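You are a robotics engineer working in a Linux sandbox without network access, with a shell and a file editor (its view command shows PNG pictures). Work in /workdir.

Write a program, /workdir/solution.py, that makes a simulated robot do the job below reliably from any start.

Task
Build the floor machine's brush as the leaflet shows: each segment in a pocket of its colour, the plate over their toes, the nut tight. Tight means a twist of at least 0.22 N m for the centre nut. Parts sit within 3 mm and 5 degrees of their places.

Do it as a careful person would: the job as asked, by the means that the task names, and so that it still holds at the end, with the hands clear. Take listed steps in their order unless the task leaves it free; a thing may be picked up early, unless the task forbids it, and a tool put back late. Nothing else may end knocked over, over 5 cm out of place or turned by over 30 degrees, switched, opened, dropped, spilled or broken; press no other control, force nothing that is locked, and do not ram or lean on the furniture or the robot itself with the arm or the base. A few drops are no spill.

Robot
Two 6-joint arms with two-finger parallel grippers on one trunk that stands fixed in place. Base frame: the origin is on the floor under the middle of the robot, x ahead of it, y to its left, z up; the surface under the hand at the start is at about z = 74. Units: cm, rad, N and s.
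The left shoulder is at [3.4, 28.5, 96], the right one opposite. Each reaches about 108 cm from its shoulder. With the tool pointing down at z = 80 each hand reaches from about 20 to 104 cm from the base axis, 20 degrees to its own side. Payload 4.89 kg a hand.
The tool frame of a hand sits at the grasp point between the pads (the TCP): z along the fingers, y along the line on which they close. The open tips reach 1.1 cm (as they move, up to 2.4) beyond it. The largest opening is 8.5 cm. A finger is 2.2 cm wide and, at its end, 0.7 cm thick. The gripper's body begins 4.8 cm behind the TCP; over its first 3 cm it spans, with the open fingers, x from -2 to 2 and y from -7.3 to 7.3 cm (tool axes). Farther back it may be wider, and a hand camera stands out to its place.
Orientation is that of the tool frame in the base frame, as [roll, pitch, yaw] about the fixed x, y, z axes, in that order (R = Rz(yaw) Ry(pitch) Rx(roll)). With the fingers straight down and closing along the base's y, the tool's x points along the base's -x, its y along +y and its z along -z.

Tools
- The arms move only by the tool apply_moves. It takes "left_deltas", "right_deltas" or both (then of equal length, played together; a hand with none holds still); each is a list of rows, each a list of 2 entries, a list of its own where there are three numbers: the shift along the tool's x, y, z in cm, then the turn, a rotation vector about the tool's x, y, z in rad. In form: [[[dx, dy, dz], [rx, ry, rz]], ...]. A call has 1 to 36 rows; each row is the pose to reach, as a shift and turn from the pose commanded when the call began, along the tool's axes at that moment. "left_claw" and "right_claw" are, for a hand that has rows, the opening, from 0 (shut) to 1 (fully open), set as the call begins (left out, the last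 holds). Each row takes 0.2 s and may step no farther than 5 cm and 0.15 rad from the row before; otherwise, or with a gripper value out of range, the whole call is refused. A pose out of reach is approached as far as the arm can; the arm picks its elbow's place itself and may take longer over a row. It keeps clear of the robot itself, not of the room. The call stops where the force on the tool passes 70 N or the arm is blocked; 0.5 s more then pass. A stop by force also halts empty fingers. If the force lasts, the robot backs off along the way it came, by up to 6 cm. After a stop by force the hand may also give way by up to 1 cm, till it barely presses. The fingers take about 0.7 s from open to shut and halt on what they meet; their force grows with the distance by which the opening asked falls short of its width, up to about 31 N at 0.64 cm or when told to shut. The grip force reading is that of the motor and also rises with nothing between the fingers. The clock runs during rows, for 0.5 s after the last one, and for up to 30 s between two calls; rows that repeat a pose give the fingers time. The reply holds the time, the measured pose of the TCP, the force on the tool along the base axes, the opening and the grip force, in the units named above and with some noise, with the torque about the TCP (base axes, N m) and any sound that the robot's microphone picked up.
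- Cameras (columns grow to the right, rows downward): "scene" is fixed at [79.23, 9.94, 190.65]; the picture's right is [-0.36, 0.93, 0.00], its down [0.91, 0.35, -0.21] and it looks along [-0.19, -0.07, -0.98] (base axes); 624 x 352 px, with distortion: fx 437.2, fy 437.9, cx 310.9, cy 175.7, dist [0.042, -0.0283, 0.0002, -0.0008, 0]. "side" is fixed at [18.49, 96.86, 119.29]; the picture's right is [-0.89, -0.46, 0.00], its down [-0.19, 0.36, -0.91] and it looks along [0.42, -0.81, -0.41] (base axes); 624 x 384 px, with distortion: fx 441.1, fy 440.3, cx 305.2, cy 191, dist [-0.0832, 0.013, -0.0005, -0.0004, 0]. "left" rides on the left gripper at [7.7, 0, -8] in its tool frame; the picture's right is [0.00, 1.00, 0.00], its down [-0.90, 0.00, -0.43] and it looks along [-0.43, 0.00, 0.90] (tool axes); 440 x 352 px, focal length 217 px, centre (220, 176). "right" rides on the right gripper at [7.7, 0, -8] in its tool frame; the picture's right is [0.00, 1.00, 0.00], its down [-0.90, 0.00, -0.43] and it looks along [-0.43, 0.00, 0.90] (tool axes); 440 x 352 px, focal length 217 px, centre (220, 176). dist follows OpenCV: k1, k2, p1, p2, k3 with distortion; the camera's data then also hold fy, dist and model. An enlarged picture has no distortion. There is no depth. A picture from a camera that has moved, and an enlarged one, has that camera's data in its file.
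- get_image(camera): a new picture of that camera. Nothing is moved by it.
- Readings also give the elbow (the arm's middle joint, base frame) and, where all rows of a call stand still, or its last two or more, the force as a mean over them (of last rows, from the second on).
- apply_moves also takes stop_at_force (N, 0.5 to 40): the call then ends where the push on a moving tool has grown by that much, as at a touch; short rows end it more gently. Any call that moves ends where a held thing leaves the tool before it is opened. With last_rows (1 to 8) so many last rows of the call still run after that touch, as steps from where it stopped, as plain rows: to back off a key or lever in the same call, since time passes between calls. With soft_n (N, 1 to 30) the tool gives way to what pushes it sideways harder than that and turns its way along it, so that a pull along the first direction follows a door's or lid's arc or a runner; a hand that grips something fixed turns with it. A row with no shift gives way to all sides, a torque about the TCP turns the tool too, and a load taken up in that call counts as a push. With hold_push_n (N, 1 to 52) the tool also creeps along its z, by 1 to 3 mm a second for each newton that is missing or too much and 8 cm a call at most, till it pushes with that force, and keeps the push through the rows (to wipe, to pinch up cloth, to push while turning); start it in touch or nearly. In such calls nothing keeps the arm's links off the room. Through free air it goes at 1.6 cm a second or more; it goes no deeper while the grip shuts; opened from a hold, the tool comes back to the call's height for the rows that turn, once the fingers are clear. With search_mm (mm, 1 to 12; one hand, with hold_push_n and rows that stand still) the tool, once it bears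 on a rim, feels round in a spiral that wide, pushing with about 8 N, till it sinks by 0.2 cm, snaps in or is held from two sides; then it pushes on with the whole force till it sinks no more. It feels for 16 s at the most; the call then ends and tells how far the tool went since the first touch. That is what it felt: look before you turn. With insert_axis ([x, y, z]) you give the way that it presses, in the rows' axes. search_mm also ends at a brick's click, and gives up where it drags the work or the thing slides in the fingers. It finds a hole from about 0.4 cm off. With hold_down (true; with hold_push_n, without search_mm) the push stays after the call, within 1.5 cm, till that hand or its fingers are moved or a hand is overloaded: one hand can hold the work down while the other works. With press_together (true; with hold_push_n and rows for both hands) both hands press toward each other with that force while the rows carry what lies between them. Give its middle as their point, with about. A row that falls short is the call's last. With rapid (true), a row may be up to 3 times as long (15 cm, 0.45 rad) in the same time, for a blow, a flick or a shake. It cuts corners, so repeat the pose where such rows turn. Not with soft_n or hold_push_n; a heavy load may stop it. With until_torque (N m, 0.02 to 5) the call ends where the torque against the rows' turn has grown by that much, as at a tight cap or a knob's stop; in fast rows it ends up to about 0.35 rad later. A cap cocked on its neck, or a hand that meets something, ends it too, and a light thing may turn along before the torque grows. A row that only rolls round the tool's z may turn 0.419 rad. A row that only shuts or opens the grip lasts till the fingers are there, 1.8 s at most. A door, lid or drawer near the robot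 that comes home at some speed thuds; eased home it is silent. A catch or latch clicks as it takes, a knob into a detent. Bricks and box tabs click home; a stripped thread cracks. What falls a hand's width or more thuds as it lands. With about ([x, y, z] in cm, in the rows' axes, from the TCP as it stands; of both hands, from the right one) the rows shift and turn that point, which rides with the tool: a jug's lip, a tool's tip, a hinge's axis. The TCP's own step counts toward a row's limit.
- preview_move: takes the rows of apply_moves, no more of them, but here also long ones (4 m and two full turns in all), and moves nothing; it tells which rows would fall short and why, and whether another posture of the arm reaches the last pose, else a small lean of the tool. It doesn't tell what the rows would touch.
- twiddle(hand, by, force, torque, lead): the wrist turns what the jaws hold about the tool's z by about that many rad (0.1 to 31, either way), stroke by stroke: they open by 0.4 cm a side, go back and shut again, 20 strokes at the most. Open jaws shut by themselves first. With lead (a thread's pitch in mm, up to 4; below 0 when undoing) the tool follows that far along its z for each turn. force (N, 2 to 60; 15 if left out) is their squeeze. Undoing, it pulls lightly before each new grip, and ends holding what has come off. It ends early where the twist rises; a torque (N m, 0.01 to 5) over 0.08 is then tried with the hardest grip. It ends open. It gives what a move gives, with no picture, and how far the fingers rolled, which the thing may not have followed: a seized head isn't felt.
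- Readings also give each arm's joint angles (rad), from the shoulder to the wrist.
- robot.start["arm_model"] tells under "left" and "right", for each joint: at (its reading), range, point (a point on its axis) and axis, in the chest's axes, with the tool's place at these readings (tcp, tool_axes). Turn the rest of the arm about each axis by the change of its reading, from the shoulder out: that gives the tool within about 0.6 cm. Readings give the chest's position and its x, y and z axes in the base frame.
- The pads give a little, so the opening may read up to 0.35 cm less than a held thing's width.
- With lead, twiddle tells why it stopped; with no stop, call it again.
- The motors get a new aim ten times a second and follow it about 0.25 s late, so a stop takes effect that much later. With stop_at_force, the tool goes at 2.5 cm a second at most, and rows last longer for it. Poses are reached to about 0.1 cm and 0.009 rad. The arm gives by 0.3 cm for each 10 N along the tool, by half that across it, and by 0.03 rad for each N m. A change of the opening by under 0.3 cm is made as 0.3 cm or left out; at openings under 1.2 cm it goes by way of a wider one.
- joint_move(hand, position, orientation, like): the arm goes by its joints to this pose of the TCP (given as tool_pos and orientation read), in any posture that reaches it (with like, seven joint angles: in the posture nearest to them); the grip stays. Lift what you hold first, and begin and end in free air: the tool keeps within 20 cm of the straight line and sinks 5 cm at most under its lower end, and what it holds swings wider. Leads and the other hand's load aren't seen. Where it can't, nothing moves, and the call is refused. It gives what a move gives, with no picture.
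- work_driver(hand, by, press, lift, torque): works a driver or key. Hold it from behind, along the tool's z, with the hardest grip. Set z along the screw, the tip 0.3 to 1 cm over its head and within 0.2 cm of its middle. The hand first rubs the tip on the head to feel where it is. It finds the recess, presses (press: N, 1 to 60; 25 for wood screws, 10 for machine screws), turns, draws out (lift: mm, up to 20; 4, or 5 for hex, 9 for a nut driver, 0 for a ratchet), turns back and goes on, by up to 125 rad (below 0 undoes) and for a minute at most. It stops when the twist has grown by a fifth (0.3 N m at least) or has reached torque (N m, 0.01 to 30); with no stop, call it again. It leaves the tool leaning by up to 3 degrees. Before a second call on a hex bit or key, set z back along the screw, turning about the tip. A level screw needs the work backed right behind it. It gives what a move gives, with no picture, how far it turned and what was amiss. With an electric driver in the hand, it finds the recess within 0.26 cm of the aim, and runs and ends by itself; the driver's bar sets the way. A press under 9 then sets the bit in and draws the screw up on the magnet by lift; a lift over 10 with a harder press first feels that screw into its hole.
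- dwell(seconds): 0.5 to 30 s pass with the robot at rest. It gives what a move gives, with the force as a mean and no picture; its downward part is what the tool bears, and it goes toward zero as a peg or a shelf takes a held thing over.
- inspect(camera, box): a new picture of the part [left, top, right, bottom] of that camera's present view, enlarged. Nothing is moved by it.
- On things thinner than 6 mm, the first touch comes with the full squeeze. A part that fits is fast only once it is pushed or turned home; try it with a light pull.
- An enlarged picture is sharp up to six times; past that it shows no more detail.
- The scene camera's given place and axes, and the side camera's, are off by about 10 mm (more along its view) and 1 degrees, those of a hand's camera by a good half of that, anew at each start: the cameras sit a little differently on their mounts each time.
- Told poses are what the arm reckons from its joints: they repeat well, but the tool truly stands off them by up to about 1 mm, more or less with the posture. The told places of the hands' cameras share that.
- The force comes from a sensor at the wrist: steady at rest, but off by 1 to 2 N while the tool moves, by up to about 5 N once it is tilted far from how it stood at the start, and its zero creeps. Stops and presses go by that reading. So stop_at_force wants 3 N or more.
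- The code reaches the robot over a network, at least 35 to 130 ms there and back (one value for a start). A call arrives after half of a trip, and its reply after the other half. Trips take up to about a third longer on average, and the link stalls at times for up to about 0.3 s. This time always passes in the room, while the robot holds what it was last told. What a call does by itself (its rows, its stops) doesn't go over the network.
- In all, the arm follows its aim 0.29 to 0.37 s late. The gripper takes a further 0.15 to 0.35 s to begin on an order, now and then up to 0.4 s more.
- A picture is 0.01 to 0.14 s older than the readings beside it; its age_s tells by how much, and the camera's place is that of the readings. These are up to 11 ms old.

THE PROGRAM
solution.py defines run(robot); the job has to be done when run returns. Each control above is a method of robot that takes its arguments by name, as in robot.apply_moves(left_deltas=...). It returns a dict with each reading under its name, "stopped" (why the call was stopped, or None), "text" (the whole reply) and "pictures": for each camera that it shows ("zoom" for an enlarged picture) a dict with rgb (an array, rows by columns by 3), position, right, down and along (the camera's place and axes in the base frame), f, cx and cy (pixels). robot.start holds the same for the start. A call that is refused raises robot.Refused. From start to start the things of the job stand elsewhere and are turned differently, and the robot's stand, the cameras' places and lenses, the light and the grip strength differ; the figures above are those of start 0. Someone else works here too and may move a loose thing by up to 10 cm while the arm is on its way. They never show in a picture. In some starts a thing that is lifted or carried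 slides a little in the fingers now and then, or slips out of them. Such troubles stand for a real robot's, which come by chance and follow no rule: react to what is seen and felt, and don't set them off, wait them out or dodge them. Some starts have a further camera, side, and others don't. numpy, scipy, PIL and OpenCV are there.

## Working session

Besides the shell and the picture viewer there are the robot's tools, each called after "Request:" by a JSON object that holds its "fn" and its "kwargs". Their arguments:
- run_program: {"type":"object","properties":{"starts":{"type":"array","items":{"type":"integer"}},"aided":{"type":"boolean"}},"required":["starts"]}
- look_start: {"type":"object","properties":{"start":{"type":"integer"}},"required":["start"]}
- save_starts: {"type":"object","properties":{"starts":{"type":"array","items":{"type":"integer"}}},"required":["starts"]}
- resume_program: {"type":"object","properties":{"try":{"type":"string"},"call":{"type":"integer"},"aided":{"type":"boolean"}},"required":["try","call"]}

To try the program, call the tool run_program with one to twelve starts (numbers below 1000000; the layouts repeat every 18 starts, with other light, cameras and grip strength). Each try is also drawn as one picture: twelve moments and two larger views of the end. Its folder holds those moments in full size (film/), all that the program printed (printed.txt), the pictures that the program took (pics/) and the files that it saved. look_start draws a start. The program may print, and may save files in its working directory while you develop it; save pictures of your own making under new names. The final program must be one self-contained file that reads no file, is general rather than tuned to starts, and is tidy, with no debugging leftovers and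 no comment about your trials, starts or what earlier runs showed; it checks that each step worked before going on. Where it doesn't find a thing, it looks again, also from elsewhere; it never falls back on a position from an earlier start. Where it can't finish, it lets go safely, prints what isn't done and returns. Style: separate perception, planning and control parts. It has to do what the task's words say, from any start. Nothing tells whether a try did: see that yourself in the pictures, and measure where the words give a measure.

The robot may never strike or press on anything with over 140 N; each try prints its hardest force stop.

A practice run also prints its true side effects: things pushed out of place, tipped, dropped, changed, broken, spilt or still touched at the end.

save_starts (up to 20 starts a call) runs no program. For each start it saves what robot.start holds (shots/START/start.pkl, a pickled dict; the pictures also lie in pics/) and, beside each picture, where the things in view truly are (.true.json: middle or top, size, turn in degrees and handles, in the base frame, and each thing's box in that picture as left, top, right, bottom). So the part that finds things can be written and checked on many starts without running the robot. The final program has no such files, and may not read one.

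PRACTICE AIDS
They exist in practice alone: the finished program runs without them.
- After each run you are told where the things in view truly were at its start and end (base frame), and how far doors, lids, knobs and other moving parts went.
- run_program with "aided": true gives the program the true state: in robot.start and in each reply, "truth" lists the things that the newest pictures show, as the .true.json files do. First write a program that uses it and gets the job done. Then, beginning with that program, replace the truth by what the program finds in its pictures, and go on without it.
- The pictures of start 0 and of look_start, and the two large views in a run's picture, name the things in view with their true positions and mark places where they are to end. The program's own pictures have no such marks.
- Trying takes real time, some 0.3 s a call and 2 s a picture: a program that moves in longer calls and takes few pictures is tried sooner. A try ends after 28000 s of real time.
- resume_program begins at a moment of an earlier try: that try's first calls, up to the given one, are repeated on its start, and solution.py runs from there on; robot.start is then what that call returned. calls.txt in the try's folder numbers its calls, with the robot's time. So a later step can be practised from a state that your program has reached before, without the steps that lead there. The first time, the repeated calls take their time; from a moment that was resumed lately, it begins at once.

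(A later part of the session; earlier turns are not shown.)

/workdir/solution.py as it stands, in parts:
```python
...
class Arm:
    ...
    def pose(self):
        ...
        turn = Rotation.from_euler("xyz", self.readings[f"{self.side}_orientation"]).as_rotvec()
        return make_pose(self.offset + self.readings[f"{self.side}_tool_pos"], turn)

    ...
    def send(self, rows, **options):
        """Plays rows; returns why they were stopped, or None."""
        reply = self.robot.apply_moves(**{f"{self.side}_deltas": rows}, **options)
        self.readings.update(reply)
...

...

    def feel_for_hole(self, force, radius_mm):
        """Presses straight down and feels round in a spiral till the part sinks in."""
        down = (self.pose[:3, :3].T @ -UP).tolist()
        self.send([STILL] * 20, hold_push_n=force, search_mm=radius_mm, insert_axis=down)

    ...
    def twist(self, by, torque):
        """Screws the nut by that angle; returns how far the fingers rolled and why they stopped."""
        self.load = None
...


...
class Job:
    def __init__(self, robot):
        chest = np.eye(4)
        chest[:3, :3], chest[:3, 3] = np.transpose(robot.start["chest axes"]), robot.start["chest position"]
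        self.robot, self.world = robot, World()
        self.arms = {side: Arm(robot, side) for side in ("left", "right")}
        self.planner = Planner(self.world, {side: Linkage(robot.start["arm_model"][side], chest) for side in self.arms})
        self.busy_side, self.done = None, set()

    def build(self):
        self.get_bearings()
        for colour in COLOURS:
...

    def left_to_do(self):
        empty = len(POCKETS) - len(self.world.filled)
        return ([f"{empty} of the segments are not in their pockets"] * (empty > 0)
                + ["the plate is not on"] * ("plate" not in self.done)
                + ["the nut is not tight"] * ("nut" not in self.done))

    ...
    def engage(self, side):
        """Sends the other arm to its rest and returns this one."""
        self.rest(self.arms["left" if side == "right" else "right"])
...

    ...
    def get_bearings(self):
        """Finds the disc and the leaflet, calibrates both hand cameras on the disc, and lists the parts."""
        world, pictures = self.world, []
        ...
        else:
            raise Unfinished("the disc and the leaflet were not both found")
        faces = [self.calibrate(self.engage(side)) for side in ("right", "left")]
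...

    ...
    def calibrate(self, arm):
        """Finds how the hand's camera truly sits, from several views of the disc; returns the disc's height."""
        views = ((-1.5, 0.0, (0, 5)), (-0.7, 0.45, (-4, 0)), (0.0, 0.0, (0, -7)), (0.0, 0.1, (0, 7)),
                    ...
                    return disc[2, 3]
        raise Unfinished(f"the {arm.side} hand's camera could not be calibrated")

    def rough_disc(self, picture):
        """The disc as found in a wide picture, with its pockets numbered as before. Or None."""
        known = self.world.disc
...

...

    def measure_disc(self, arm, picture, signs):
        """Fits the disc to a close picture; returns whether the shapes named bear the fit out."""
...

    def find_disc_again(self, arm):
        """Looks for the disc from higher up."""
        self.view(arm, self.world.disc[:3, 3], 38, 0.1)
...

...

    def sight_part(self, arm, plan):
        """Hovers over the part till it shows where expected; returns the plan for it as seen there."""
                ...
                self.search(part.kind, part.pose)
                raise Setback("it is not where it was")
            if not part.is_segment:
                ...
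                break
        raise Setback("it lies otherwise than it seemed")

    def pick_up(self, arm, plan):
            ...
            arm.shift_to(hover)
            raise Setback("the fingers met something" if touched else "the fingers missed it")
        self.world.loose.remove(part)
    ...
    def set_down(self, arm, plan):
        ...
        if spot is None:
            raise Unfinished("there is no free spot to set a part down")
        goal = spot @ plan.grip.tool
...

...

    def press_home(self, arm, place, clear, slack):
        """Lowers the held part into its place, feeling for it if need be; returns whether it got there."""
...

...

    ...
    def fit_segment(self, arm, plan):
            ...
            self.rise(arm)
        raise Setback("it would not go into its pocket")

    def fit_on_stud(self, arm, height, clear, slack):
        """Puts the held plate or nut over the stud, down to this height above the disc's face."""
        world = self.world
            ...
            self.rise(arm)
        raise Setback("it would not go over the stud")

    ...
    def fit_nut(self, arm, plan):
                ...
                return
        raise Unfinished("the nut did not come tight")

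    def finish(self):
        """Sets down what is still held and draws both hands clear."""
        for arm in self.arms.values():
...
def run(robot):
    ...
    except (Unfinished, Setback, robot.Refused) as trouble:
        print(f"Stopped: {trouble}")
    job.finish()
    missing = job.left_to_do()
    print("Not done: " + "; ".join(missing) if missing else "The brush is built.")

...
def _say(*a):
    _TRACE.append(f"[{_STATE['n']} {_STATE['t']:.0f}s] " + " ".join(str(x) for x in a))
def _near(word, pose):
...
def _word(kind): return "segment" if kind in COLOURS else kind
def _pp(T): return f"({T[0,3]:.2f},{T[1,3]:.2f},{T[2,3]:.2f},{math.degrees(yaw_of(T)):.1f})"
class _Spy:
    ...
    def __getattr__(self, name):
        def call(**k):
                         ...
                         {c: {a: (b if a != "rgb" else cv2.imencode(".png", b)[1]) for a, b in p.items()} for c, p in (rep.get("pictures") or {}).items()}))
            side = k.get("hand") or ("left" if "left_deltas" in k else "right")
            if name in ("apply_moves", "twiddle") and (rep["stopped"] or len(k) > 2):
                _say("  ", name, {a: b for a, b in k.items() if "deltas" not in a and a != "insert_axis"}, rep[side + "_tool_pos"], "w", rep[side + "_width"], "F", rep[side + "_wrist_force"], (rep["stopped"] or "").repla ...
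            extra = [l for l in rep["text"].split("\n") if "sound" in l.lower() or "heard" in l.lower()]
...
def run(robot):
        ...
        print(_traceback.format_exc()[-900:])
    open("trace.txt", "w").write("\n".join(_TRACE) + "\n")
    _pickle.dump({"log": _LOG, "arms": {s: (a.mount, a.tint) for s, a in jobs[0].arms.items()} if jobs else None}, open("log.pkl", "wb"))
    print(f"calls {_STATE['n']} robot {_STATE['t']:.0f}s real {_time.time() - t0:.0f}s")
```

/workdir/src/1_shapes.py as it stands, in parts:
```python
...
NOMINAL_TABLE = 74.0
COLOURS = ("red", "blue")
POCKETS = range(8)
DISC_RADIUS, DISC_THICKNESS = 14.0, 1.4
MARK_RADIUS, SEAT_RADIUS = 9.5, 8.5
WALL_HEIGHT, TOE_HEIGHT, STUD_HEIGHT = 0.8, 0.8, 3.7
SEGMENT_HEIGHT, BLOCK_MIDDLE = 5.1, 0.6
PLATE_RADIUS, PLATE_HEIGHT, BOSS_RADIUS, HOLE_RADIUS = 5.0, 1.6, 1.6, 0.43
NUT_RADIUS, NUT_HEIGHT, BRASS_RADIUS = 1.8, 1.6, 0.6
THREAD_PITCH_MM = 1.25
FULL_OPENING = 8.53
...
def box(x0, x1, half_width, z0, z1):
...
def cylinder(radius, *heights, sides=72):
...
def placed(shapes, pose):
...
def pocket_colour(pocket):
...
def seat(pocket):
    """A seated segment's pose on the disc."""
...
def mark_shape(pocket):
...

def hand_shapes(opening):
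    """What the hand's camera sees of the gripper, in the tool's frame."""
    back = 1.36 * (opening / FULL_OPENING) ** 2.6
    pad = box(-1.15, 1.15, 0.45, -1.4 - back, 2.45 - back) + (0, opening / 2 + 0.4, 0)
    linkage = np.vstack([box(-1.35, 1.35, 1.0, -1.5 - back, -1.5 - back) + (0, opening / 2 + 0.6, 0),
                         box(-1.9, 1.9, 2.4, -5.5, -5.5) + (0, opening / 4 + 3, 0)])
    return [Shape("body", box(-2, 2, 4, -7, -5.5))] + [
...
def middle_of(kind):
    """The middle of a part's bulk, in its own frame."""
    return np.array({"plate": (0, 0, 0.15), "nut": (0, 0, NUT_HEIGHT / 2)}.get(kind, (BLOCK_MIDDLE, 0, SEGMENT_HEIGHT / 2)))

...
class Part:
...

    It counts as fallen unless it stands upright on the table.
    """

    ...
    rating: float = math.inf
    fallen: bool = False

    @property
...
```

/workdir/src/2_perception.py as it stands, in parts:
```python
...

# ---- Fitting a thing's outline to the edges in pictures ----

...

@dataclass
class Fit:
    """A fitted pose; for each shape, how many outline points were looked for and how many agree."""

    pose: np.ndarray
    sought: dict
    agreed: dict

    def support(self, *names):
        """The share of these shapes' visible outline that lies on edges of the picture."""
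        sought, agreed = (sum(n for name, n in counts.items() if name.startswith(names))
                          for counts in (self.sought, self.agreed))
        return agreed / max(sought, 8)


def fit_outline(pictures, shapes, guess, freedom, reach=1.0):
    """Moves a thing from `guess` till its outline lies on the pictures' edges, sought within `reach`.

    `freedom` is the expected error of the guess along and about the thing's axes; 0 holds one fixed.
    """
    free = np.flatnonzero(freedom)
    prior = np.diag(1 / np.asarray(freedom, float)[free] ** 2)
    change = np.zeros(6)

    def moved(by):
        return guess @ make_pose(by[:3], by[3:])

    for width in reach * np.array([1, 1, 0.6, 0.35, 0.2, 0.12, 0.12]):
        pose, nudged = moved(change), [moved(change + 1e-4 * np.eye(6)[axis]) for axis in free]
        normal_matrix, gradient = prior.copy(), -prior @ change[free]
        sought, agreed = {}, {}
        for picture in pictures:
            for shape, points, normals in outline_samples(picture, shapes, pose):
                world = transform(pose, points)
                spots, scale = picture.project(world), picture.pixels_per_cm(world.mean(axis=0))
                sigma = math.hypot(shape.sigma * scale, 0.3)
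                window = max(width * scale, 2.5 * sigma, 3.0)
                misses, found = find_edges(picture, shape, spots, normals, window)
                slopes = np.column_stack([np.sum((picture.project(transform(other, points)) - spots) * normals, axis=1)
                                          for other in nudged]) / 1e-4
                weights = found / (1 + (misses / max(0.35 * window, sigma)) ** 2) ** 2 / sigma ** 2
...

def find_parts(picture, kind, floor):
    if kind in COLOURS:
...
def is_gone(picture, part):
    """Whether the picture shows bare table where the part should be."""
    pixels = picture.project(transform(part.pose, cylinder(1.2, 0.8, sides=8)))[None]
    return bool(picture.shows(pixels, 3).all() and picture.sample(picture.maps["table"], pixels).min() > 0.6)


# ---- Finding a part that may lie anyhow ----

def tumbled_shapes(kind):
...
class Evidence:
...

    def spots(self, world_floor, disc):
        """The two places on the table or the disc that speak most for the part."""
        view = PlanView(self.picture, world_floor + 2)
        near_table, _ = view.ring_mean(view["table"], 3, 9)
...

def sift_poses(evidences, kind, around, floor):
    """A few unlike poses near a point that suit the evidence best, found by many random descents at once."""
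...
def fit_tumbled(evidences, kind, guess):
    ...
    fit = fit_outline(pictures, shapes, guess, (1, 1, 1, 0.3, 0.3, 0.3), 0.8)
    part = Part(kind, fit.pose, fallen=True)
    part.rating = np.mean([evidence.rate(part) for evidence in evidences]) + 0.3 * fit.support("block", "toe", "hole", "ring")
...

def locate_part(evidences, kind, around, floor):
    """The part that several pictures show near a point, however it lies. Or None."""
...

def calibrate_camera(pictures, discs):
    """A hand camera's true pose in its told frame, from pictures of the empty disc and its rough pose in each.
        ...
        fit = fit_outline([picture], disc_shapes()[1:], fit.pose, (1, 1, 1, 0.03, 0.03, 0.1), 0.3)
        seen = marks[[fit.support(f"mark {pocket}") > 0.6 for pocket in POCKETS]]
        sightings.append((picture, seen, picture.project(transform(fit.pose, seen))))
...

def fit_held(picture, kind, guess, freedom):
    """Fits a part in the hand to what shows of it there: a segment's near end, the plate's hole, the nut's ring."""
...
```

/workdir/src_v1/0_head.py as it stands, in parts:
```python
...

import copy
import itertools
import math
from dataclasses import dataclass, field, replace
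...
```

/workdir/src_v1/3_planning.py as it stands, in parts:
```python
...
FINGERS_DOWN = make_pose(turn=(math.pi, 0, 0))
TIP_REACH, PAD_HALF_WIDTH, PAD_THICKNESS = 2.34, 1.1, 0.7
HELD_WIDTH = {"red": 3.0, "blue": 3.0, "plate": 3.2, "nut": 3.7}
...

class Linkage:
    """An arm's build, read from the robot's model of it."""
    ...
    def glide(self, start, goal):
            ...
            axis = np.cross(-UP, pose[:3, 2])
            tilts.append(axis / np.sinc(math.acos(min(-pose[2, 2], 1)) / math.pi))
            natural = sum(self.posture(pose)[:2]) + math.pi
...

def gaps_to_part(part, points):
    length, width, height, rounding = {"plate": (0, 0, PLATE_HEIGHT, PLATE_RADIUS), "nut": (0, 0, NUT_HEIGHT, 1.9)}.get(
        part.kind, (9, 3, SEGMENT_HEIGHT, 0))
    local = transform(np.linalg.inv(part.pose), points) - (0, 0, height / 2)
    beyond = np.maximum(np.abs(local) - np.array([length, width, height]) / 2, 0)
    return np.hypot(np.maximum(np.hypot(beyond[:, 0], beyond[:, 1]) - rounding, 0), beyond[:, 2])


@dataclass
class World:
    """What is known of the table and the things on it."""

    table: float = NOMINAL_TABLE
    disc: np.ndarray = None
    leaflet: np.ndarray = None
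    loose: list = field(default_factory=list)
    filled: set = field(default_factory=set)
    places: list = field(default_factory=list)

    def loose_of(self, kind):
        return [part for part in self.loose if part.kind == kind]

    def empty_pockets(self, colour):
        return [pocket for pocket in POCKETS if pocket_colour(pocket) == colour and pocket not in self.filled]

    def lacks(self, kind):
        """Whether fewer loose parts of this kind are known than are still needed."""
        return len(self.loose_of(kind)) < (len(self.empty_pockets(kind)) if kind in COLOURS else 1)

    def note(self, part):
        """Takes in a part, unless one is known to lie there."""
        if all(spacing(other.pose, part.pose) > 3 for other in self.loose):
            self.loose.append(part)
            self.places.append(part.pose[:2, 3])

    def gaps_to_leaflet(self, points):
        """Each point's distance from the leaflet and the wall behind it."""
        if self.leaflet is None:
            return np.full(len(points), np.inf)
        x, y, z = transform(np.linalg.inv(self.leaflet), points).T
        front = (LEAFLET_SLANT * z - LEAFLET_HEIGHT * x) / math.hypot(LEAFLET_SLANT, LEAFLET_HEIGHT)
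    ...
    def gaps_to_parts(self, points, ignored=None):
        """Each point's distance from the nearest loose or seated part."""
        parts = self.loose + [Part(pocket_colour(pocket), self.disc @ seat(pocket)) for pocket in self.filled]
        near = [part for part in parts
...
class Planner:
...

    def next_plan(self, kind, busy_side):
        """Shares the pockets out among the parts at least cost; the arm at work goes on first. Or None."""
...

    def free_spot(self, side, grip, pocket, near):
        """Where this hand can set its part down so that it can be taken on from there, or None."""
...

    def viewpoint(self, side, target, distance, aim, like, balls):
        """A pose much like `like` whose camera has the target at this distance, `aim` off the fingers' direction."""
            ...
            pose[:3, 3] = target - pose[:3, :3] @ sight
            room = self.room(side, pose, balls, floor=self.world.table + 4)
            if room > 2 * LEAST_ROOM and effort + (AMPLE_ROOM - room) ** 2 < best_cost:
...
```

```bash
cd /workdir && python - <<'E'
def sub(path, old, new, count=1):
    s=open(path).read(); assert old in s, old; open(path,'w').write(s.replace(old,new,count))
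def between(path, start, end, new):
    s=open(path).read(); a=s.index(start); b=s.index(end,a) if end else len(s); open(path,'w').write(s[:a]+new+s[b:])

p='src/1_shapes.py'
sub(p,'''POCKETS = range(8)''','''KINDS = (*COLOURS, "plate", "nut")
POCKETS = range(8)''')
sub(p,'WALL_HEIGHT, TOE_HEIGHT, STUD_HEIGHT = 0.8, 0.8, 3.7','WALL_HEIGHT, TOE_HEIGHT, STUD_HEIGHT, STUD_RADIUS = 0.8, 0.8, 3.7, 0.4')
sub(p,'''def hand_shapes(opening):
    """What the hand's camera sees of the gripper, in the tool's frame."""
    back = 1.36 * (opening / FULL_OPENING) ** 2.6
    pad = box(-1.15, 1.15, 0.45, -1.4 - back, 2.45 - back) + (0, opening / 2 + 0.4, 0)
    linkage = np.vstack([box(-1.35, 1.35, 1.0, -1.5 - back, -1.5 - back) + (0, opening / 2 + 0.6, 0),
''','''def tip_reach(opening):
    """How far the fingertips reach beyond the TCP at this opening."""
    return 2.43 - 1.36 * (opening / FULL_OPENING) ** 2.6


def hand_shapes(opening):
    """What the hand's camera sees of the gripper, in the tool's frame."""
    tip = tip_reach(opening)
    pad = box(-1.15, 1.15, 0.45, tip - 3.83, tip + 0.02) + (0, opening / 2 + 0.4, 0)
    linkage = np.vstack([box(-1.35, 1.35, 1.0, tip - 3.93, tip - 3.93) + (0, opening / 2 + 0.6, 0),
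''')
sub(p,'''    It counts as fallen unless it stands upright on the table.
''','''    It is `surveyed` if several pictures gave its pose, and `fallen` unless it stands upright on the table.
''')
sub(p,'''    fallen: bool = False
''','''    surveyed: bool = False
    fallen: bool = False
''')
sub(p,'''    return np.array({"plate": (0, 0, 0.15), "nut": (0, 0, NUT_HEIGHT / 2)}.get(kind, (BLOCK_MIDDLE, 0, SEGMENT_HEIGHT / 2)))''',
'''    middles = {"plate": (0, 0, 0.15), "nut": (0, 0, NUT_HEIGHT / 2)}
    return np.array(middles.get(kind, (BLOCK_MIDDLE, 0, SEGMENT_HEIGHT / 2)))''')

p='src/2_perception.py'
sub(p,'part = Part(kind, fit.pose, fallen=True)','part = Part(kind, fit.pose, surveyed=True, fallen=True)')
sub(p,'''def spots(self, world_floor, disc):''','''def spots(self, floor, disc):''')
sub(p,'PlanView(self.picture, world_floor + 2)','PlanView(self.picture, floor + 2)')
sub(p,'''    pixels = picture.project(transform(part.pose, cylinder(1.2, 0.8, sides=8)))[None]
''','''    pixels = picture.project(part.middle + cylinder(1.2, 0.0, sides=8))[None]
''')
sub(p,'''# ---- Finding a part that may lie anyhow ----
''','''def is_in_place(picture, part):
    """Whether the picture shows a segment's colour nearly all over the place where it should be."""
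    cover = picture.cover(part.shapes) & (picture.inset > 0)
    return bool(cover.any() and picture.maps[part.kind][cover].mean() > 0.6)


# ---- Finding a part that may lie anyhow ----
''')

p='src/3_planning.py'
between(p,'TIP_REACH, PAD_HALF','class Linkage','''PAD_HALF_WIDTH, PAD_THICKNESS = 1.1, 0.7
HELD_WIDTH = {"red": 3.0, "blue": 3.0, "plate": 3.2, "nut": 3.7}
TIP_HEIGHT = {"red": 0.9, "blue": 0.9, "plate": 0.55, "nut": 0.4}
LIFT = 8.0
LEAST_ROOM, AMPLE_ROOM = 0.3, 3.0
STEEPEST_LEAN = 1.07
ROW_SHIFT, ROW_TURN = 4.5, 0.13
RELAY_COST = 100.0


class Setback(Exception):
    """A step went wrong; it may be tried anew. `doubt` names a kind of part and a place to look for it."""

    def __init__(self, reason, doubt=None):
        super().__init__(reason)
        self.doubt = doubt


class Unfinished(Exception):
    """The job cannot go on."""


def lean_of(tool):
    """The angle between the fingers and straight down."""
    return math.acos(min(-tool[2, 2], 1.0))


''')
sub(p,'np.sinc(math.acos(min(-pose[2, 2], 1)) / math.pi)','np.sinc(lean_of(pose) / math.pi)')
between(p,'@dataclass\nclass Grip:','def gaps_to_part(','''@dataclass
class Grip:
    """A way to hold a part.

    `tool` is the hand's pose in the part's frame as the fingers close, and `held` once the part has
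    settled between them.
    """

    kind: str
    tool: np.ndarray
    held: np.ndarray
    width: float
    opening: float
    effort: float
    suits_assembly: bool = False

    @functools.cached_property
    def rests(self):
        """The poses over a level spot in which this grip can lay the part down: upright, or on its side."""
        closing, middle = self.held[:3, 1], middle_of(self.kind)
        sideways = np.array([0, 1, 0]) if self.kind in COLOURS else np.cross(closing, UP)
        corners = np.vstack([shape.corners for shape in shapes_of(self.kind)])
        balls, rests = hand_balls(self.width), []
        for up in (UP,) if self.kind == "plate" else (UP, sideways, -sideways):
            rest = make_pose(turn=np.cross(up, UP) * math.pi / 2)
            rest[:3, 3] = -np.r_[transform(rest, middle)[:2], transform(rest, corners)[:, 2].min()]
            clear = np.all(transform(rest @ self.held, balls[:, :3])[:, 2] > 1.2 * balls[:, 3])
            if abs(up @ closing) < 0.01 and lean_of(rest @ self.held) < STEEPEST_LEAN and clear:
                rests.append(rest)
        return rests


def top_grip(kind, heading, pitch=0.0, roll=0.0):
    """A grip from above on a segment's block, the plate's boss or the nut's rim."""
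    width = HELD_WIDTH[kind]

    def tool(roll):
        tips = (TIP_HEIGHT[kind] - 0.65 * (roll != 0 and kind in COLOURS) + PAD_HALF_WIDTH * abs(math.sin(pitch))
                + (width / 2 + PAD_THICKNESS) * abs(math.sin(roll)))
        return (level_pose(middle_of(kind)[0], 0, tips, heading) @ FINGERS_DOWN @ make_pose(turn=(0, pitch, 0))
                @ make_pose(turn=(roll, 0, 0)) @ make_pose((0, 0, -tip_reach(width))))

    return Grip(kind, tool(roll), tool(0.0), width, width + 2 + 4 * abs(roll), 20 * abs(pitch) + 35 * abs(roll),
                roll == 0 and (pitch == 0 or kind in COLOURS))


def top_grips(kind):
    headings = (0, math.pi) if kind in COLOURS else np.arange(16) * math.pi / 8
    leans = itertools.product((0, -0.12, 0.12, -0.24, 0.24, -0.36, 0.36), (0, -0.12, 0.12, -0.22, 0.22))
    grips = [top_grip(kind, heading, *lean) for lean in leans for heading in headings]
    return sorted(grips, key=lambda grip: grip.effort)


def tumble_grips(kind):
    """Grips from every side, for a part that has fallen."""
    if kind in COLOURS:
        spans = [((1, 0, 0), 7.4, (BLOCK_MIDDLE, 0, 3.2), 0)]
        spans += [(axis, width, middle_of(kind) + (along, 0, 0), 2 + abs(along))
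                  for axis, width in (((0, 1, 0), 2.7), ((0, 0, 1), SEGMENT_HEIGHT)) for along in (0, -2.5, 2.5)]
    elif kind == "nut":
        spans = [(axis, HELD_WIDTH[kind], (0, 0, height), 0)
                 for axis in cylinder(1, 0, sides=24)[:12] for height in (0.35, NUT_HEIGHT - 0.35)]
    else:
        return []
    grips = []
    for (axis, width, pinch, effort), way, (depth, shallow) in itertools.product(spans, (1, -1), ((0.4, 0), (-0.3, 8))):
        closing = way * np.array(axis, float)
        fingers = unit(np.cross(closing, (1, 0, 0) if abs(axis[2]) else UP))
        start = np.eye(4)
        start[:3] = np.column_stack([np.cross(closing, fingers), closing, fingers, pinch])
        for swing in np.radians(np.arange(0, 360, 7.5 if width > 7 else 15)):
            tool = start @ make_pose(turn=(0, swing, 0)) @ make_pose((0, 0, depth - tip_reach(width)))
            if kind in COLOURS or not shallow:
                grips.append(Grip(kind, tool, tool, width, min(width + 1.8, FULL_OPENING), 6 + effort + shallow))
    return grips


def hand_balls(opening, load=None):
    """Balls (x, y, z, radius) in the tool's frame that cover the hand, its camera and the part in it."""
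    half, tip = opening / 2, tip_reach(opening)
    finger = [(-0.55, half + 0.35, tip - 0.62, 0.6), (0.55, half + 0.35, tip - 0.62, 0.6),
              (0, half + 0.5, tip - 2.6, 1.0), (0, half + 1.6, tip - 5.5, 1.8), (0, min(half + 1.8, 5.2), -6.3, 2.2)]
    balls = [(x, side * y, z, radius) for x, y, z, radius in finger for side in (-1, 1)]
    balls += [(0, 0, -9, 4.3), (0, 0, -14, 4.5), (0, 0, -19, 5), (0, 0, -25, 6.5)]
    balls += [(7.9, 0, -9.2, 3.3), (5, 0, -12, 2.5)]
    if load is not None:
        if load.is_segment:
            centres, radius = list(itertools.product((-3, 0, 3), [0], (1.5, 3.6))), 1.6
        else:
            centres, radius = cylinder(4.2 if load.kind == "plate" else 1.1, 0.8, sides=10), 0.9
        balls += [(*centre, radius) for centre in transform(load.pose, centres)]
    return np.array(balls)


''')
between(p,'def gaps_to_part(','    def gaps_to_leaflet','''def gaps_to_part(part, points):
    length, width, height, rounding = {"plate": (0, 0, PLATE_HEIGHT, PLATE_RADIUS),
                                       "nut": (0, 0, NUT_HEIGHT, 1.9)}.get(part.kind, (9, 3, SEGMENT_HEIGHT, 0))
    local = transform(np.linalg.inv(part.pose), points) - (0, 0, height / 2)
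    beyond = np.maximum(np.abs(local) - np.array([length, width, height]) / 2, 0)
    return np.hypot(np.maximum(np.hypot(beyond[:, 0], beyond[:, 1]) - rounding, 0), beyond[:, 2])


@dataclass
class World:
    """What is known of the table and the things on it. `fitted` holds "plate" and "nut" once these are."""

    table: float = NOMINAL_TABLE
    disc: np.ndarray = None
    leaflet: np.ndarray = None
    loose: list = field(default_factory=list)
    filled: set = field(default_factory=set)
    fitted: set = field(default_factory=set)
    places: list = field(default_factory=list)

    def loose_of(self, kind):
        return [part for part in self.loose if part.kind == kind]

    def empty_pockets(self, colour):
        return [pocket for pocket in POCKETS if pocket_colour(pocket) == colour and pocket not in self.filled]

    def seated(self, pocket):
        return Part(pocket_colour(pocket), self.disc @ seat(pocket))

    def wanted(self, kind):
        """How many parts of this kind are still to be fitted."""
        return len(self.empty_pockets(kind)) if kind in COLOURS else int(kind not in self.fitted)

    def lacks(self, kind):
        return len(self.loose_of(kind)) < self.wanted(kind)

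    def shapes(self, ignored=None):
        """The placed shapes of the disc and of all known parts."""
        parts = [part for part in self.loose if part is not ignored]
        return placed(disc_shapes(self.filled), self.disc) + [shape for part in parts for shape in part.shapes]

    def note(self, part):
        """Takes in a part, unless one is known to lie there."""
        if all(np.linalg.norm(other.middle - part.middle) > 3 for other in self.loose):
            self.loose.append(part)
            self.places.append(part.pose[:2, 3])

    def note_surveyed(self, part):
        """Takes in a surveyed part: as being in its place, as standing on the table, or as fallen."""
        self.loose = [other for other in self.loose if np.linalg.norm(other.middle - part.middle) > 2.2]
        upright = part.pose[2, 2] > math.cos(0.13)
        for pocket in self.empty_pockets(part.kind):
            home = self.seated(pocket)
            if np.linalg.norm(home.middle - part.middle) < 0.22 and angle_between(home.pose, part.pose) < 0.13:
                self.filled.add(pocket)
                return
        if part.kind == "nut" and part.pose[2, 2] > 0.9:
            upright = True
        if upright and abs(part.pose[2, 3] - self.table) < 0.4:
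            x, y = (part.middle - part.pose[:3, 0] * middle_of(part.kind)[0])[:2]
            part = Part(part.kind, level_pose(x, y, self.table, yaw_of(part.pose)), surveyed=True)
        self.loose.append(replace(part, rating=math.inf))

    def gaps_to_floor(self, points):
        """Each point's distance from the table, the disc with its walls, the stud and the fitted plate."""
        gaps = points[:, 2] - self.table
        if self.disc is not None:
            tiers = [(DISC_RADIUS, WALL_HEIGHT), (STUD_RADIUS, STUD_HEIGHT)]
            tiers += [(PLATE_RADIUS, TOE_HEIGHT + 0.3), (BOSS_RADIUS, TOE_HEIGHT + PLATE_HEIGHT)] * len(self.fitted)
            out, up = np.linalg.norm(points[:, :2] - self.disc[:2, 3], axis=1), points[:, 2] - self.disc[2, 3]
            for radius, height in tiers:
                gaps = np.minimum(gaps, np.hypot(np.maximum(out - radius, 0), np.maximum(up - height, 0)))
        return gaps

''')
sub(p,'parts = self.loose + [Part(pocket_colour(pocket), self.disc @ seat(pocket)) for pocket in self.filled]','parts = self.loose + [self.seated(pocket) for pocket in self.filled]')
between(p,'@dataclass\nclass Plan:','    def viewpoint(','''@dataclass
class Plan:
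    """One part's next journey: into a pocket, onto the stud, or, as a relay, to a free spot on the table.

    `rest` is the way in which it is to be laid down there.
    """

    cost: float
    side: str
    part: Part
    grip: Grip
    rest: np.ndarray
    pocket: int = None
    relay: bool = False

    @property
    def grasp(self):
        return self.part.pose @ self.grip.tool

    @property
    def hover(self):
        return self.grasp @ make_pose((0, 0, -LIFT))

    @property
    def lifted(self):
        return shifted(self.grasp, LIFT * UP) if self.part.fallen else self.hover


class Planner:
    """Chooses arms, grips, viewpoints and routes that are within reach and clear of things."""

    def __init__(self, world, linkages):
        self.world, self.linkages = world, linkages
        self.top_grips = {kind: top_grips(kind) for kind in KINDS}
        self.tumble_grips = functools.cache(tumble_grips)

    def rest_pose(self, side):
        base = self.linkages[side].base
        return level_pose(base[0] + 30, base[1] * 1.25, self.world.table + 34, math.pi) @ FINGERS_DOWN

    def risen(self, side, pose, balls, height):
        """The pose lifted till all the balls are this high over the table, and drawn in if reach demands it."""
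        linkage = self.linkages[side]
        lowest = np.min(transform(pose, balls[:, :3])[:, 2] - balls[:, 3])
        goal = shifted(pose, max(self.world.table + height - lowest, 0) * UP)
        inward = unit(linkage.base - goal[:3, 3]) * (1, 1, 0)
        return next((shifted(goal, back * inward) for back in range(8)
                     if linkage.spare(shifted(goal, back * inward)) > 0), goal)

    def room(self, side, pose, balls, ignored=None, height=-np.inf):
        """The least of the arm's spare reach and the hand's distance from things, up to AMPLE_ROOM."""
        linkage, world = self.linkages[side], self.world
        spare = min(linkage.spare(pose), AMPLE_ROOM)
        if spare < LEAST_ROOM:
            return spare
        points, radii = np.vstack([transform(pose, balls[:, :3]), linkage.posture(pose)[2]]), np.r_[balls[:, 3], 6.5]
        over_floor = np.min(world.gaps_to_floor(points) - 1.15 * radii)
        if over_floor < 0:
            return over_floor
        resting = self.rest_pose(other_side(side))[:3, 3] + 12 * UP
        gaps = [world.gaps_to_leaflet(points), points[:, 2] - world.table - height,
                np.linalg.norm(points - resting, axis=1) - 18]
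        return min(spare, np.min(gaps - radii), 0.5 + 2 * np.min(world.gaps_to_parts(points, ignored) - radii))

    def strain(self, side, poses, opening, ignored=None):
        """A cost that grows as the room at these poses shrinks; infinite where there is none."""
        cost, balls = 0.0, hand_balls(opening)
        for pose in poses:
            room = self.room(side, pose, balls, ignored)
            if room < LEAST_ROOM:
                return math.inf
            cost = max(cost, (AMPLE_ROOM - room) ** 2)
        return cost

    def pick_cost(self, plan):
        cost = self.strain(plan.side, (plan.grasp, plan.hover), plan.grip.opening, plan.part)
        if plan.part.fallen and cost < math.inf:
            on_the_way = [plan.grasp @ make_pose((0, 0, -back)) for back in (2, 4.5)]
            cost = max(cost, self.strain(plan.side, on_the_way, plan.grip.opening, plan.part),
                       self.strain(plan.side, (plan.grasp, plan.lifted), plan.grip.width, plan.part))
        return cost

    def place_cost(self, side, place, grip, ignored=None):
        pose = place @ grip.held
        above = shifted(pose, (self.world.table + LIFT - place[2, 3]) * UP)
        return self.strain(side, (pose, above), min(grip.width + 1.3, FULL_OPENING), ignored)

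    def stud_cost(self, side, part):
        above = shifted(self.world.disc, STUD_HEIGHT * UP)
        return min(self.place_cost(side, above, top_grip(part.kind, k * math.pi / 2), part) for k in range(4))

    def crossing_cost(self, side, part):
        return 0.05 * abs(part.pose[1, 3] - self.linkages[side].base[1])

    def direct_plan(self, part, pocket):
        """The cheapest way for one hand to take a standing part to its place, or None."""
        best = None
        for side in self.linkages:
            onward = None if part.is_segment else self.stud_cost(side, part)
            for grip in (grip for grip in self.top_grips[part.kind] if grip.suits_assembly):
                if onward == math.inf or (best and grip.effort > best.cost):
                    break
                plan = Plan(grip.effort + self.crossing_cost(side, part), side, part, grip, grip.rests[0], pocket)
                plan.cost += self.pick_cost(plan)
                if plan.cost < math.inf:
                    plan.cost += self.place_cost(side, self.world.disc @ seat(pocket), grip) if onward is None else onward
                if plan.cost < (best.cost if best else math.inf):
                    best = plan
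        return best

    def relay_plan(self, part, pocket):
        """The cheapest way to pick the part up at all, so as to set it down better, upright if it can be. Or None."""
        options = []
        for grip in self.top_grips[part.kind] + (self.tumble_grips(part.kind) if part.fallen else []):
            lean = lean_of(part.pose @ grip.tool)
            for rest in grip.rests if lean < STEEPEST_LEAN else ():
                effort = grip.effort + part.fallen * 8 * (lean ** 2 + lean_of(rest @ grip.held) ** 2)
                options.append((RELAY_COST * (1 if rest[2, 2] > 0.5 else 2) + effort, grip, rest))
        best = None
        for (effort, grip, rest), side in itertools.product(sorted(options, key=lambda entry: entry[0]), self.linkages):
            if best and effort > best.cost:
                break
            plan = Plan(effort + self.crossing_cost(side, part), side, part, grip, rest, pocket, relay=True)
            plan.cost += self.pick_cost(plan)
            if plan.cost < (best.cost if best else math.inf):
                best = plan
        return best

    def plan(self, part, pocket):
        return (None if part.fallen else self.direct_plan(part, pocket)) or self.relay_plan(part, pocket)

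    def next_plan(self, kind, busy_side):
        """What to do next for this kind of part, or None.

        Fallen parts come first. Else the pockets are shared out at least cost, and the arm at work goes on.
        """
        pockets = self.world.empty_pockets(kind) if kind in COLOURS else [None]
        rescues = (self.relay_plan(part, pockets[0] if part.kind == kind else None)
                   for part in self.world.loose if part.fallen)
        rescue = next(filter(None, rescues), None)
        if rescue:
            return rescue
        parts = sorted(self.world.loose_of(kind), key=lambda part: -part.rating)[:len(pockets)]
        plans = {(part, pocket): self.plan(part, pocket) for part in parts for pocket in pockets}
        shares = ([plans[pair] for pair in zip(parts, order)] for order in itertools.permutations(pockets))
        share = min(shares, key=lambda share: sum(plan.cost if plan else 9 * RELAY_COST for plan in share))
        return min(filter(None, share), key=lambda plan: (plan.relay, plan.side != busy_side, plan.cost), default=None)

    def onward_cost(self, kind, pose, pocket):
        """What it would cost to take a part on from this pose on the table."""
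        part = Part(kind, pose, fallen=pose[2, 2] < 0.5)
        if part.is_segment and pocket is None:
            pocket = self.world.empty_pockets(kind)[0]
        plan = self.relay_plan(part, pocket) if part.fallen else self.direct_plan(part, pocket)
        return plan.cost - part.fallen * RELAY_COST if plan else RELAY_COST

    def free_spot(self, plan):
        """The pose in which the hand can lay its part on the table so that it can be taken on from there. Or None."""
        world, near = self.world, plan.part.pose
        hull = cv2.convexHull(np.array([*world.places, world.disc[:2, 3]], np.float32))
        points = np.array([(x, y, world.table + 1) for x in np.arange(*WORK_AREA[:2], 3.0)
                           for y in np.arange(*WORK_AREA[2:], 3.0) if cv2.pointPolygonTest(hull, (x, y), True) > -2])
        gaps = np.min([world.gaps_to_leaflet(points), world.gaps_to_parts(points),
                       np.linalg.norm(points[:, :2] - world.disc[:2, 3], axis=1) - DISC_RADIUS], axis=0)
        costs = 0.15 * np.linalg.norm(points - near[:3, 3], axis=1) + 2 * np.maximum(9 - gaps, 0)
        heading = yaw_of(near) - yaw_of(plan.rest)
        best, best_cost = None, math.inf
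        for rank, index in enumerate(index for index in np.argsort(costs) if gaps[index] > 6):
            if costs[index] > best_cost or (rank > 24 and best_cost < RELAY_COST):
                break
            for turn in np.arange(-3, 5) * math.pi / 4:
                spot = level_pose(*points[index, :2], world.table, heading + turn) @ plan.rest
                cost = costs[index] + 0.3 * abs(turn) + self.place_cost(plan.side, spot, plan.grip)
                if cost < best_cost:
                    cost += self.onward_cost(plan.part.kind, spot, plan.pocket)
                if cost < best_cost:
                    best, best_cost = spot, cost
        return best

''')
sub(p,'floor=self.world.table + 4','height=4')
sub(p,'def lean_of(tool):','''def other_side(side):
    return "left" if side == "right" else "right"


def lean_of(tool):''')
sub('src/0_head.py','import copy\n','import copy\nimport functools\n')
E
cat > src/4_control.py <<'E'


# ======================================================================================
# Control
# ======================================================================================

STILL = [[0.0, 0.0, 0.0], [0.0, 0.0, 0.0]]


class Arm:
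    """One arm with its gripper and camera. `load` is the part in the hand, posed in the tool's frame."""

    def __init__(self, robot, side):
        self.robot, self.side, self.readings = robot, side, dict(robot.start)
        self.mount, self.offset = np.eye(4), np.zeros(3)
        self.load, self.load_width = None, 0.0
        self.tint = table_tint(robot.start["pictures"][side]["rgb"])

    @property
    def pose(self):
        """The tool's pose, in the frame in which its camera measures."""
        turn = Rotation.from_euler("xyz", self.readings[f"{self.side}_orientation"]).as_rotvec()
        return make_pose(self.offset + self.readings[f"{self.side}_tool_pos"], turn)

    @property
    def width(self):
        return self.readings[f"{self.side}_width"]

    @property
    def balls(self):
        return hand_balls(self.width, self.load)

    def look(self, window=None):
        """A picture from the hand's camera, of the whole view or of a window in it, less the gripper."""
        if window is None:
            shot = self.robot.get_image(camera=self.side)["pictures"][self.side]
        else:
            shot = self.robot.inspect(camera=self.side, box=window)["pictures"]["zoom"]
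        picture = Picture(shot, self.tint, self.mount)
        self.offset = self.offset + 0.5 * np.clip(picture.tool[:3, 3] - self.pose[:3, 3], -0.15, 0.15)
        return picture.without(placed(hand_shapes(self.width), picture.tool), 0.1)

    def send(self, rows, **options):
        """Plays rows; returns why they were stopped, or None."""
        reply = self.robot.apply_moves(**{f"{self.side}_deltas": rows}, **options)
        self.readings.update(reply)
        if self.load is not None and self.width < self.load_width - 0.8:
            kind, self.load = self.load.kind, None
            raise Setback("it slipped out of the fingers", (kind, self.pose[:3, 3]))
        return reply["stopped"]

    def play(self, poses, **options):
        start = self.pose
        steps = [relative(start, pose) for pose in poses]
        return self.send([[step[:3, 3].tolist(), turn_of(step).tolist()] for step in steps], **options)

    def claw(self, opening):
        return {} if opening is None else {f"{self.side}_claw": min(opening / FULL_OPENING, 1.0)}

    def follow(self, poses, opening=None):
        """Moves through free air and comes to rest at the last pose."""
        while poses:
            count = 34 if all(angle_between(self.pose, pose) < 2.4 for pose in poses[:34]) else 18
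            batch, poses = poses[:count], poses[count:]
            stopped = self.play(batch + batch[-1:] * 2, **self.claw(opening))
            if stopped or np.linalg.norm(self.pose[:3, 3] - batch[-1][:3, 3]) > 1.0:
                raise Setback(f"the {self.side} arm did not get there ({stopped})")

    def line(self, goal, stride):
        start = self.pose
        step = relative(start, goal)
        rows = math.ceil(np.clip(max(np.linalg.norm(step[:3, 3]) / stride, angle_between(start, goal) / 0.1), 1, 34))
        return [start @ make_pose(share * step[:3, 3], share * turn_of(step)) for share in np.arange(1, rows + 1) / rows]

    def shift_to(self, goal, stride=2.5, opening=None):
        self.follow(self.line(goal, stride), opening)

    def feel_to(self, goal, force, stride):
        """Goes toward the goal till it meets this force; returns whether it did."""
        return bool(self.play(self.line(goal, stride), stop_at_force=force))

    def feel_for_hole(self, force, radius_mm):
        """Presses straight down and feels round in a spiral till the part sinks in."""
        down = (self.pose[:3, :3].T @ -UP).tolist()
        self.send([STILL] * 20, hold_push_n=force, search_mm=radius_mm, insert_axis=down)

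    def set_fingers(self, opening):
        self.send([STILL] * 5, **self.claw(opening))

    def take(self, grip):
        """Shuts the fingers; returns whether they hold something as wide as the grip expects."""
        self.set_fingers(0)
        if abs(self.width - grip.width) > (0.45 if grip.suits_assembly else 0.7):
            return False
        self.load, self.load_width = Part(grip.kind, np.linalg.inv(grip.held)), self.width
        return True

    def release(self):
        self.load = None
        self.set_fingers(self.width + 1.3)

    def twist(self, by, torque):
        """Screws the nut by that angle; returns how far the fingers rolled and whether the torque was met."""
        self.load = None
        reply = self.robot.twiddle(hand=self.side, by=by, force=15, torque=torque,
                                   lead=math.copysign(THREAD_PITCH_MM, by))
        self.readings.update(reply)
        return abs(reply.get("fingers rolled", 0.0)), "torque" in (reply["stopped"] or "")
E
cat > src/5_job.py <<'E'


# ======================================================================================
# The job
# ======================================================================================

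ROUNDS_PER_PART = 12
TIGHT_TORQUE = 0.32
SEGMENT_WINDOW, FINGERS_WINDOW = [110, 22, 330, 198], [165, 176, 275, 264]


class Job:
    """The steps of the job. `doubts` lists kinds of parts and places where they may lie amiss."""

    def __init__(self, robot):
        chest = np.eye(4)
        chest[:3, :3], chest[:3, 3] = np.transpose(robot.start["chest axes"]), robot.start["chest position"]
        self.world = World()
        self.arms = {side: Arm(robot, side) for side in ("left", "right")}
        self.planner = Planner(self.world, {side: Linkage(robot.start["arm_model"][side], chest) for side in self.arms})
        self.busy_side, self.plan, self.doubts = "left", None, []

    def build(self):
        """Works through the parts in the leaflet's order, trying anew after each setback."""
        self.get_bearings()
        fewest, rounds = math.inf, 0
        while wanted := [kind for kind in KINDS for _ in range(self.world.wanted(kind))]:
            fewest, rounds = min(fewest, len(wanted)), 1 if len(wanted) < fewest else rounds + 1
            if rounds > ROUNDS_PER_PART:
                raise Unfinished(f"a {wanted[0]} part would not go to its place")
            try:
                self.advance(wanted[0])
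            except Setback as setback:
                print(f"Setback with a {wanted[0]} part: {setback}")
                self.doubts += filter(None, [setback.doubt])

    def advance(self, kind):
        """Makes one journey with a part: to its place, or to a better spot on the table."""
        self.free_hands()
        while self.doubts:
            self.scan(*self.doubts.pop(), doubtful=True)
        self.search(kind)
        if not self.world.wanted(kind):
            return
        self.plan = self.planner.next_plan(kind, self.busy_side)
        if self.plan is None:
            raise Unfinished(f"no {kind} part was found that the hands can take")
        arm = self.engage(self.plan.side)
        self.sight_part(arm)
        self.pick_up(arm)
        if self.plan.relay:
            self.set_down(arm)
        else:
            {"plate": self.fit_plate, "nut": self.fit_nut}.get(kind, self.fit_segment)(arm)

    def left_to_do(self):
        empty = len(POCKETS) - len(self.world.filled)
        return ([f"{empty} of the segments are not in their pockets"] * (empty > 0)
                + ["the plate is not on"] * self.world.wanted("plate")
                + ["the nut is not tight"] * self.world.wanted("nut"))

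    def finish(self):
        """Sets down what is still held and draws both hands clear."""
        for arm in sorted(self.arms.values(), key=lambda arm: arm.side != self.busy_side):
            for step in (self.set_down, self.let_go, self.rest):
                try:
                    if arm.load is not None or step == self.rest:
                        step(arm)
                except (Setback, Unfinished, arm.robot.Refused) as trouble:
                    print(f"While clearing the {arm.side} hand: {trouble}")

    # ---- Moving about ----

    def go(self, arm, goal, opening=None):
        arm.follow(self.planner.route(arm.side, arm.pose, goal, arm.balls), opening)

    def rise(self, arm, height=LIFT):
        """Lifts the hand and its load straight up till they are this high over the table."""
        goal = self.planner.risen(arm.side, arm.pose, arm.balls, height)
        if goal[2, 3] - arm.pose[2, 3] > 1:
            arm.shift_to(goal)

    def rest(self, arm):
        goal = self.planner.rest_pose(arm.side)
        if spacing(arm.pose, goal) > 2:
            self.rise(arm)
            self.go(arm, goal)

    def engage(self, side):
        """Sends the other arm to its rest and returns this one."""
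        self.rest(self.arms[other_side(side)])
        self.busy_side = side
        return self.arms[side]

    def view(self, arm, target, distance, aim, like=None):
        like = level_pose(0, 0, 0, yaw_of(arm.pose)) @ FINGERS_DOWN if like is None else like
        self.go(arm, self.planner.viewpoint(arm.side, np.asarray(target, float), distance, aim, like, arm.balls))

    def view_from(self, arm, target, distance, turn, pitch):
        """Brings the camera to bear on the target, turned and pitched so far from the arm's easiest posture."""
        easiest = self.planner.linkages[arm.side].posture(make_pose(target) @ FINGERS_DOWN)[0] + math.pi
        like = level_pose(0, 0, 0, easiest + turn) @ FINGERS_DOWN @ make_pose(turn=(0, pitch, 0))
        self.view(arm, target, distance, 0.25, like)

    # ---- Finding out where things are ----

    def get_bearings(self):
        """Finds the disc and the leaflet, calibrates both hand cameras on the disc, and lists the parts."""
        world, pictures = self.world, []
        for x, y, lean in ((42, 28, 0.0), (50, 33, 0.35), (42, 16, 0.15), (58, 24, 0.2)):
            for arm, sign in zip(self.arms.values(), (1, -1)):
                lookout = level_pose(x, sign * y, world.table + 38, math.pi) @ FINGERS_DOWN
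                self.go(arm, lookout @ make_pose(turn=(0, -lean, 0)), FULL_OPENING)
                pictures.append((arm, arm.look()))
            if len(pictures) >= 4 and self.spot_disc_and_leaflet([picture for _, picture in pictures]):
                break
        else:
            raise Unfinished("the disc and the leaflet were not both found")
        faces = [self.calibrate(self.engage(side)) for side in ("right", "left")]
        world.disc[2, 3] = np.mean(faces)
        world.table = world.leaflet[2, 3] = world.disc[2, 3] - DISC_THICKNESS
        for arm, picture in pictures:
            picture.pose = picture.told @ arm.mount
        pictures = [picture for _, picture in pictures]
        world.leaflet = fit_outline(pictures, [LEAFLET_BOARD], world.leaflet, (2, 2, 0, 0, 0, 0.1), 2.0).pose
        self.list_parts(pictures)

    def spot_disc_and_leaflet(self, pictures):
        world = self.world
        world.leaflet = find_leaflet(pictures, world.table)
        guesses = [(picture, find_disc(picture, world.table + DISC_THICKNESS)) for picture in pictures]
        fits = [fit_outline([picture], disc_shapes(), guess, (2, 2, 0, 0, 0, 0.2), 1.5)
                for picture, guess in guesses if guess is not None]
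        best = max(fits, key=lambda fit: sum(fit.agreed.values()), default=None)
        world.disc = best.pose if best and best.support("mark") > 0.4 else None
        return world.disc is not None and world.leaflet is not None

    def calibrate(self, arm):
        """Finds how the hand's camera truly sits, from several views of the disc; returns the disc's height."""
        views = ((-1.5, 0.0, (0, 5)), (-0.7, 0.45, (-4, 0)), (0.0, 0.0, (0, -7)), (0.0, 0.1, (0, 7)),
                 (0.7, -0.3, (-3, 0)), (1.5, 0.1, (0, -5)))
        for _ in range(3):
            pictures, discs = [], []
            for turn, pitch, aside in views:
                self.view_from(arm, self.world.disc[:3, 3] + (*aside, 0), 26, turn, pitch)
                picture = arm.look()
                disc = self.rough_disc(picture)
                if disc is not None:
                    self.world.disc = disc
                    pictures.append(picture)
                    discs.append(disc)
            if len(pictures) >= 4:
                mount, disc, misfit = calibrate_camera(pictures, discs)
                if misfit < 0.6:
                    arm.mount, self.world.disc = mount, disc
                    return disc[2, 3]
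        raise Unfinished(f"the {arm.side} hand's camera could not be calibrated")

    def rough_disc(self, picture):
        """The disc as found in a wide picture, with its pockets numbered as before. Or None."""
        known = self.world.disc
        disc = find_disc(picture, known[2, 3])
        if disc is None:
            return None
        return level_pose(*disc[:3, 3], yaw_of(known) + wrap(yaw_of(disc) - yaw_of(known), math.pi / 2))

    def measure_disc(self, arm, pictures, *signs):
        """Fits the disc to close pictures; returns whether the shapes named bear the fit out."""
        world = self.world
        if arm.load is not None:
            pictures = [picture.without(placed(arm.load.shapes, picture.tool)) for picture in pictures]
        fit = fit_outline(pictures, disc_shapes(world.filled), world.disc, (1, 1, 0, 0, 0, 0.1), 0.7)
        if fit.support(*signs) < 0.6 or fit.sought.get("rim", math.inf) < 40 and "rim" in signs:
            return False
        world.disc = fit.pose
        return True

    def find_disc_again(self, arm):
        """Looks for the disc from higher up."""
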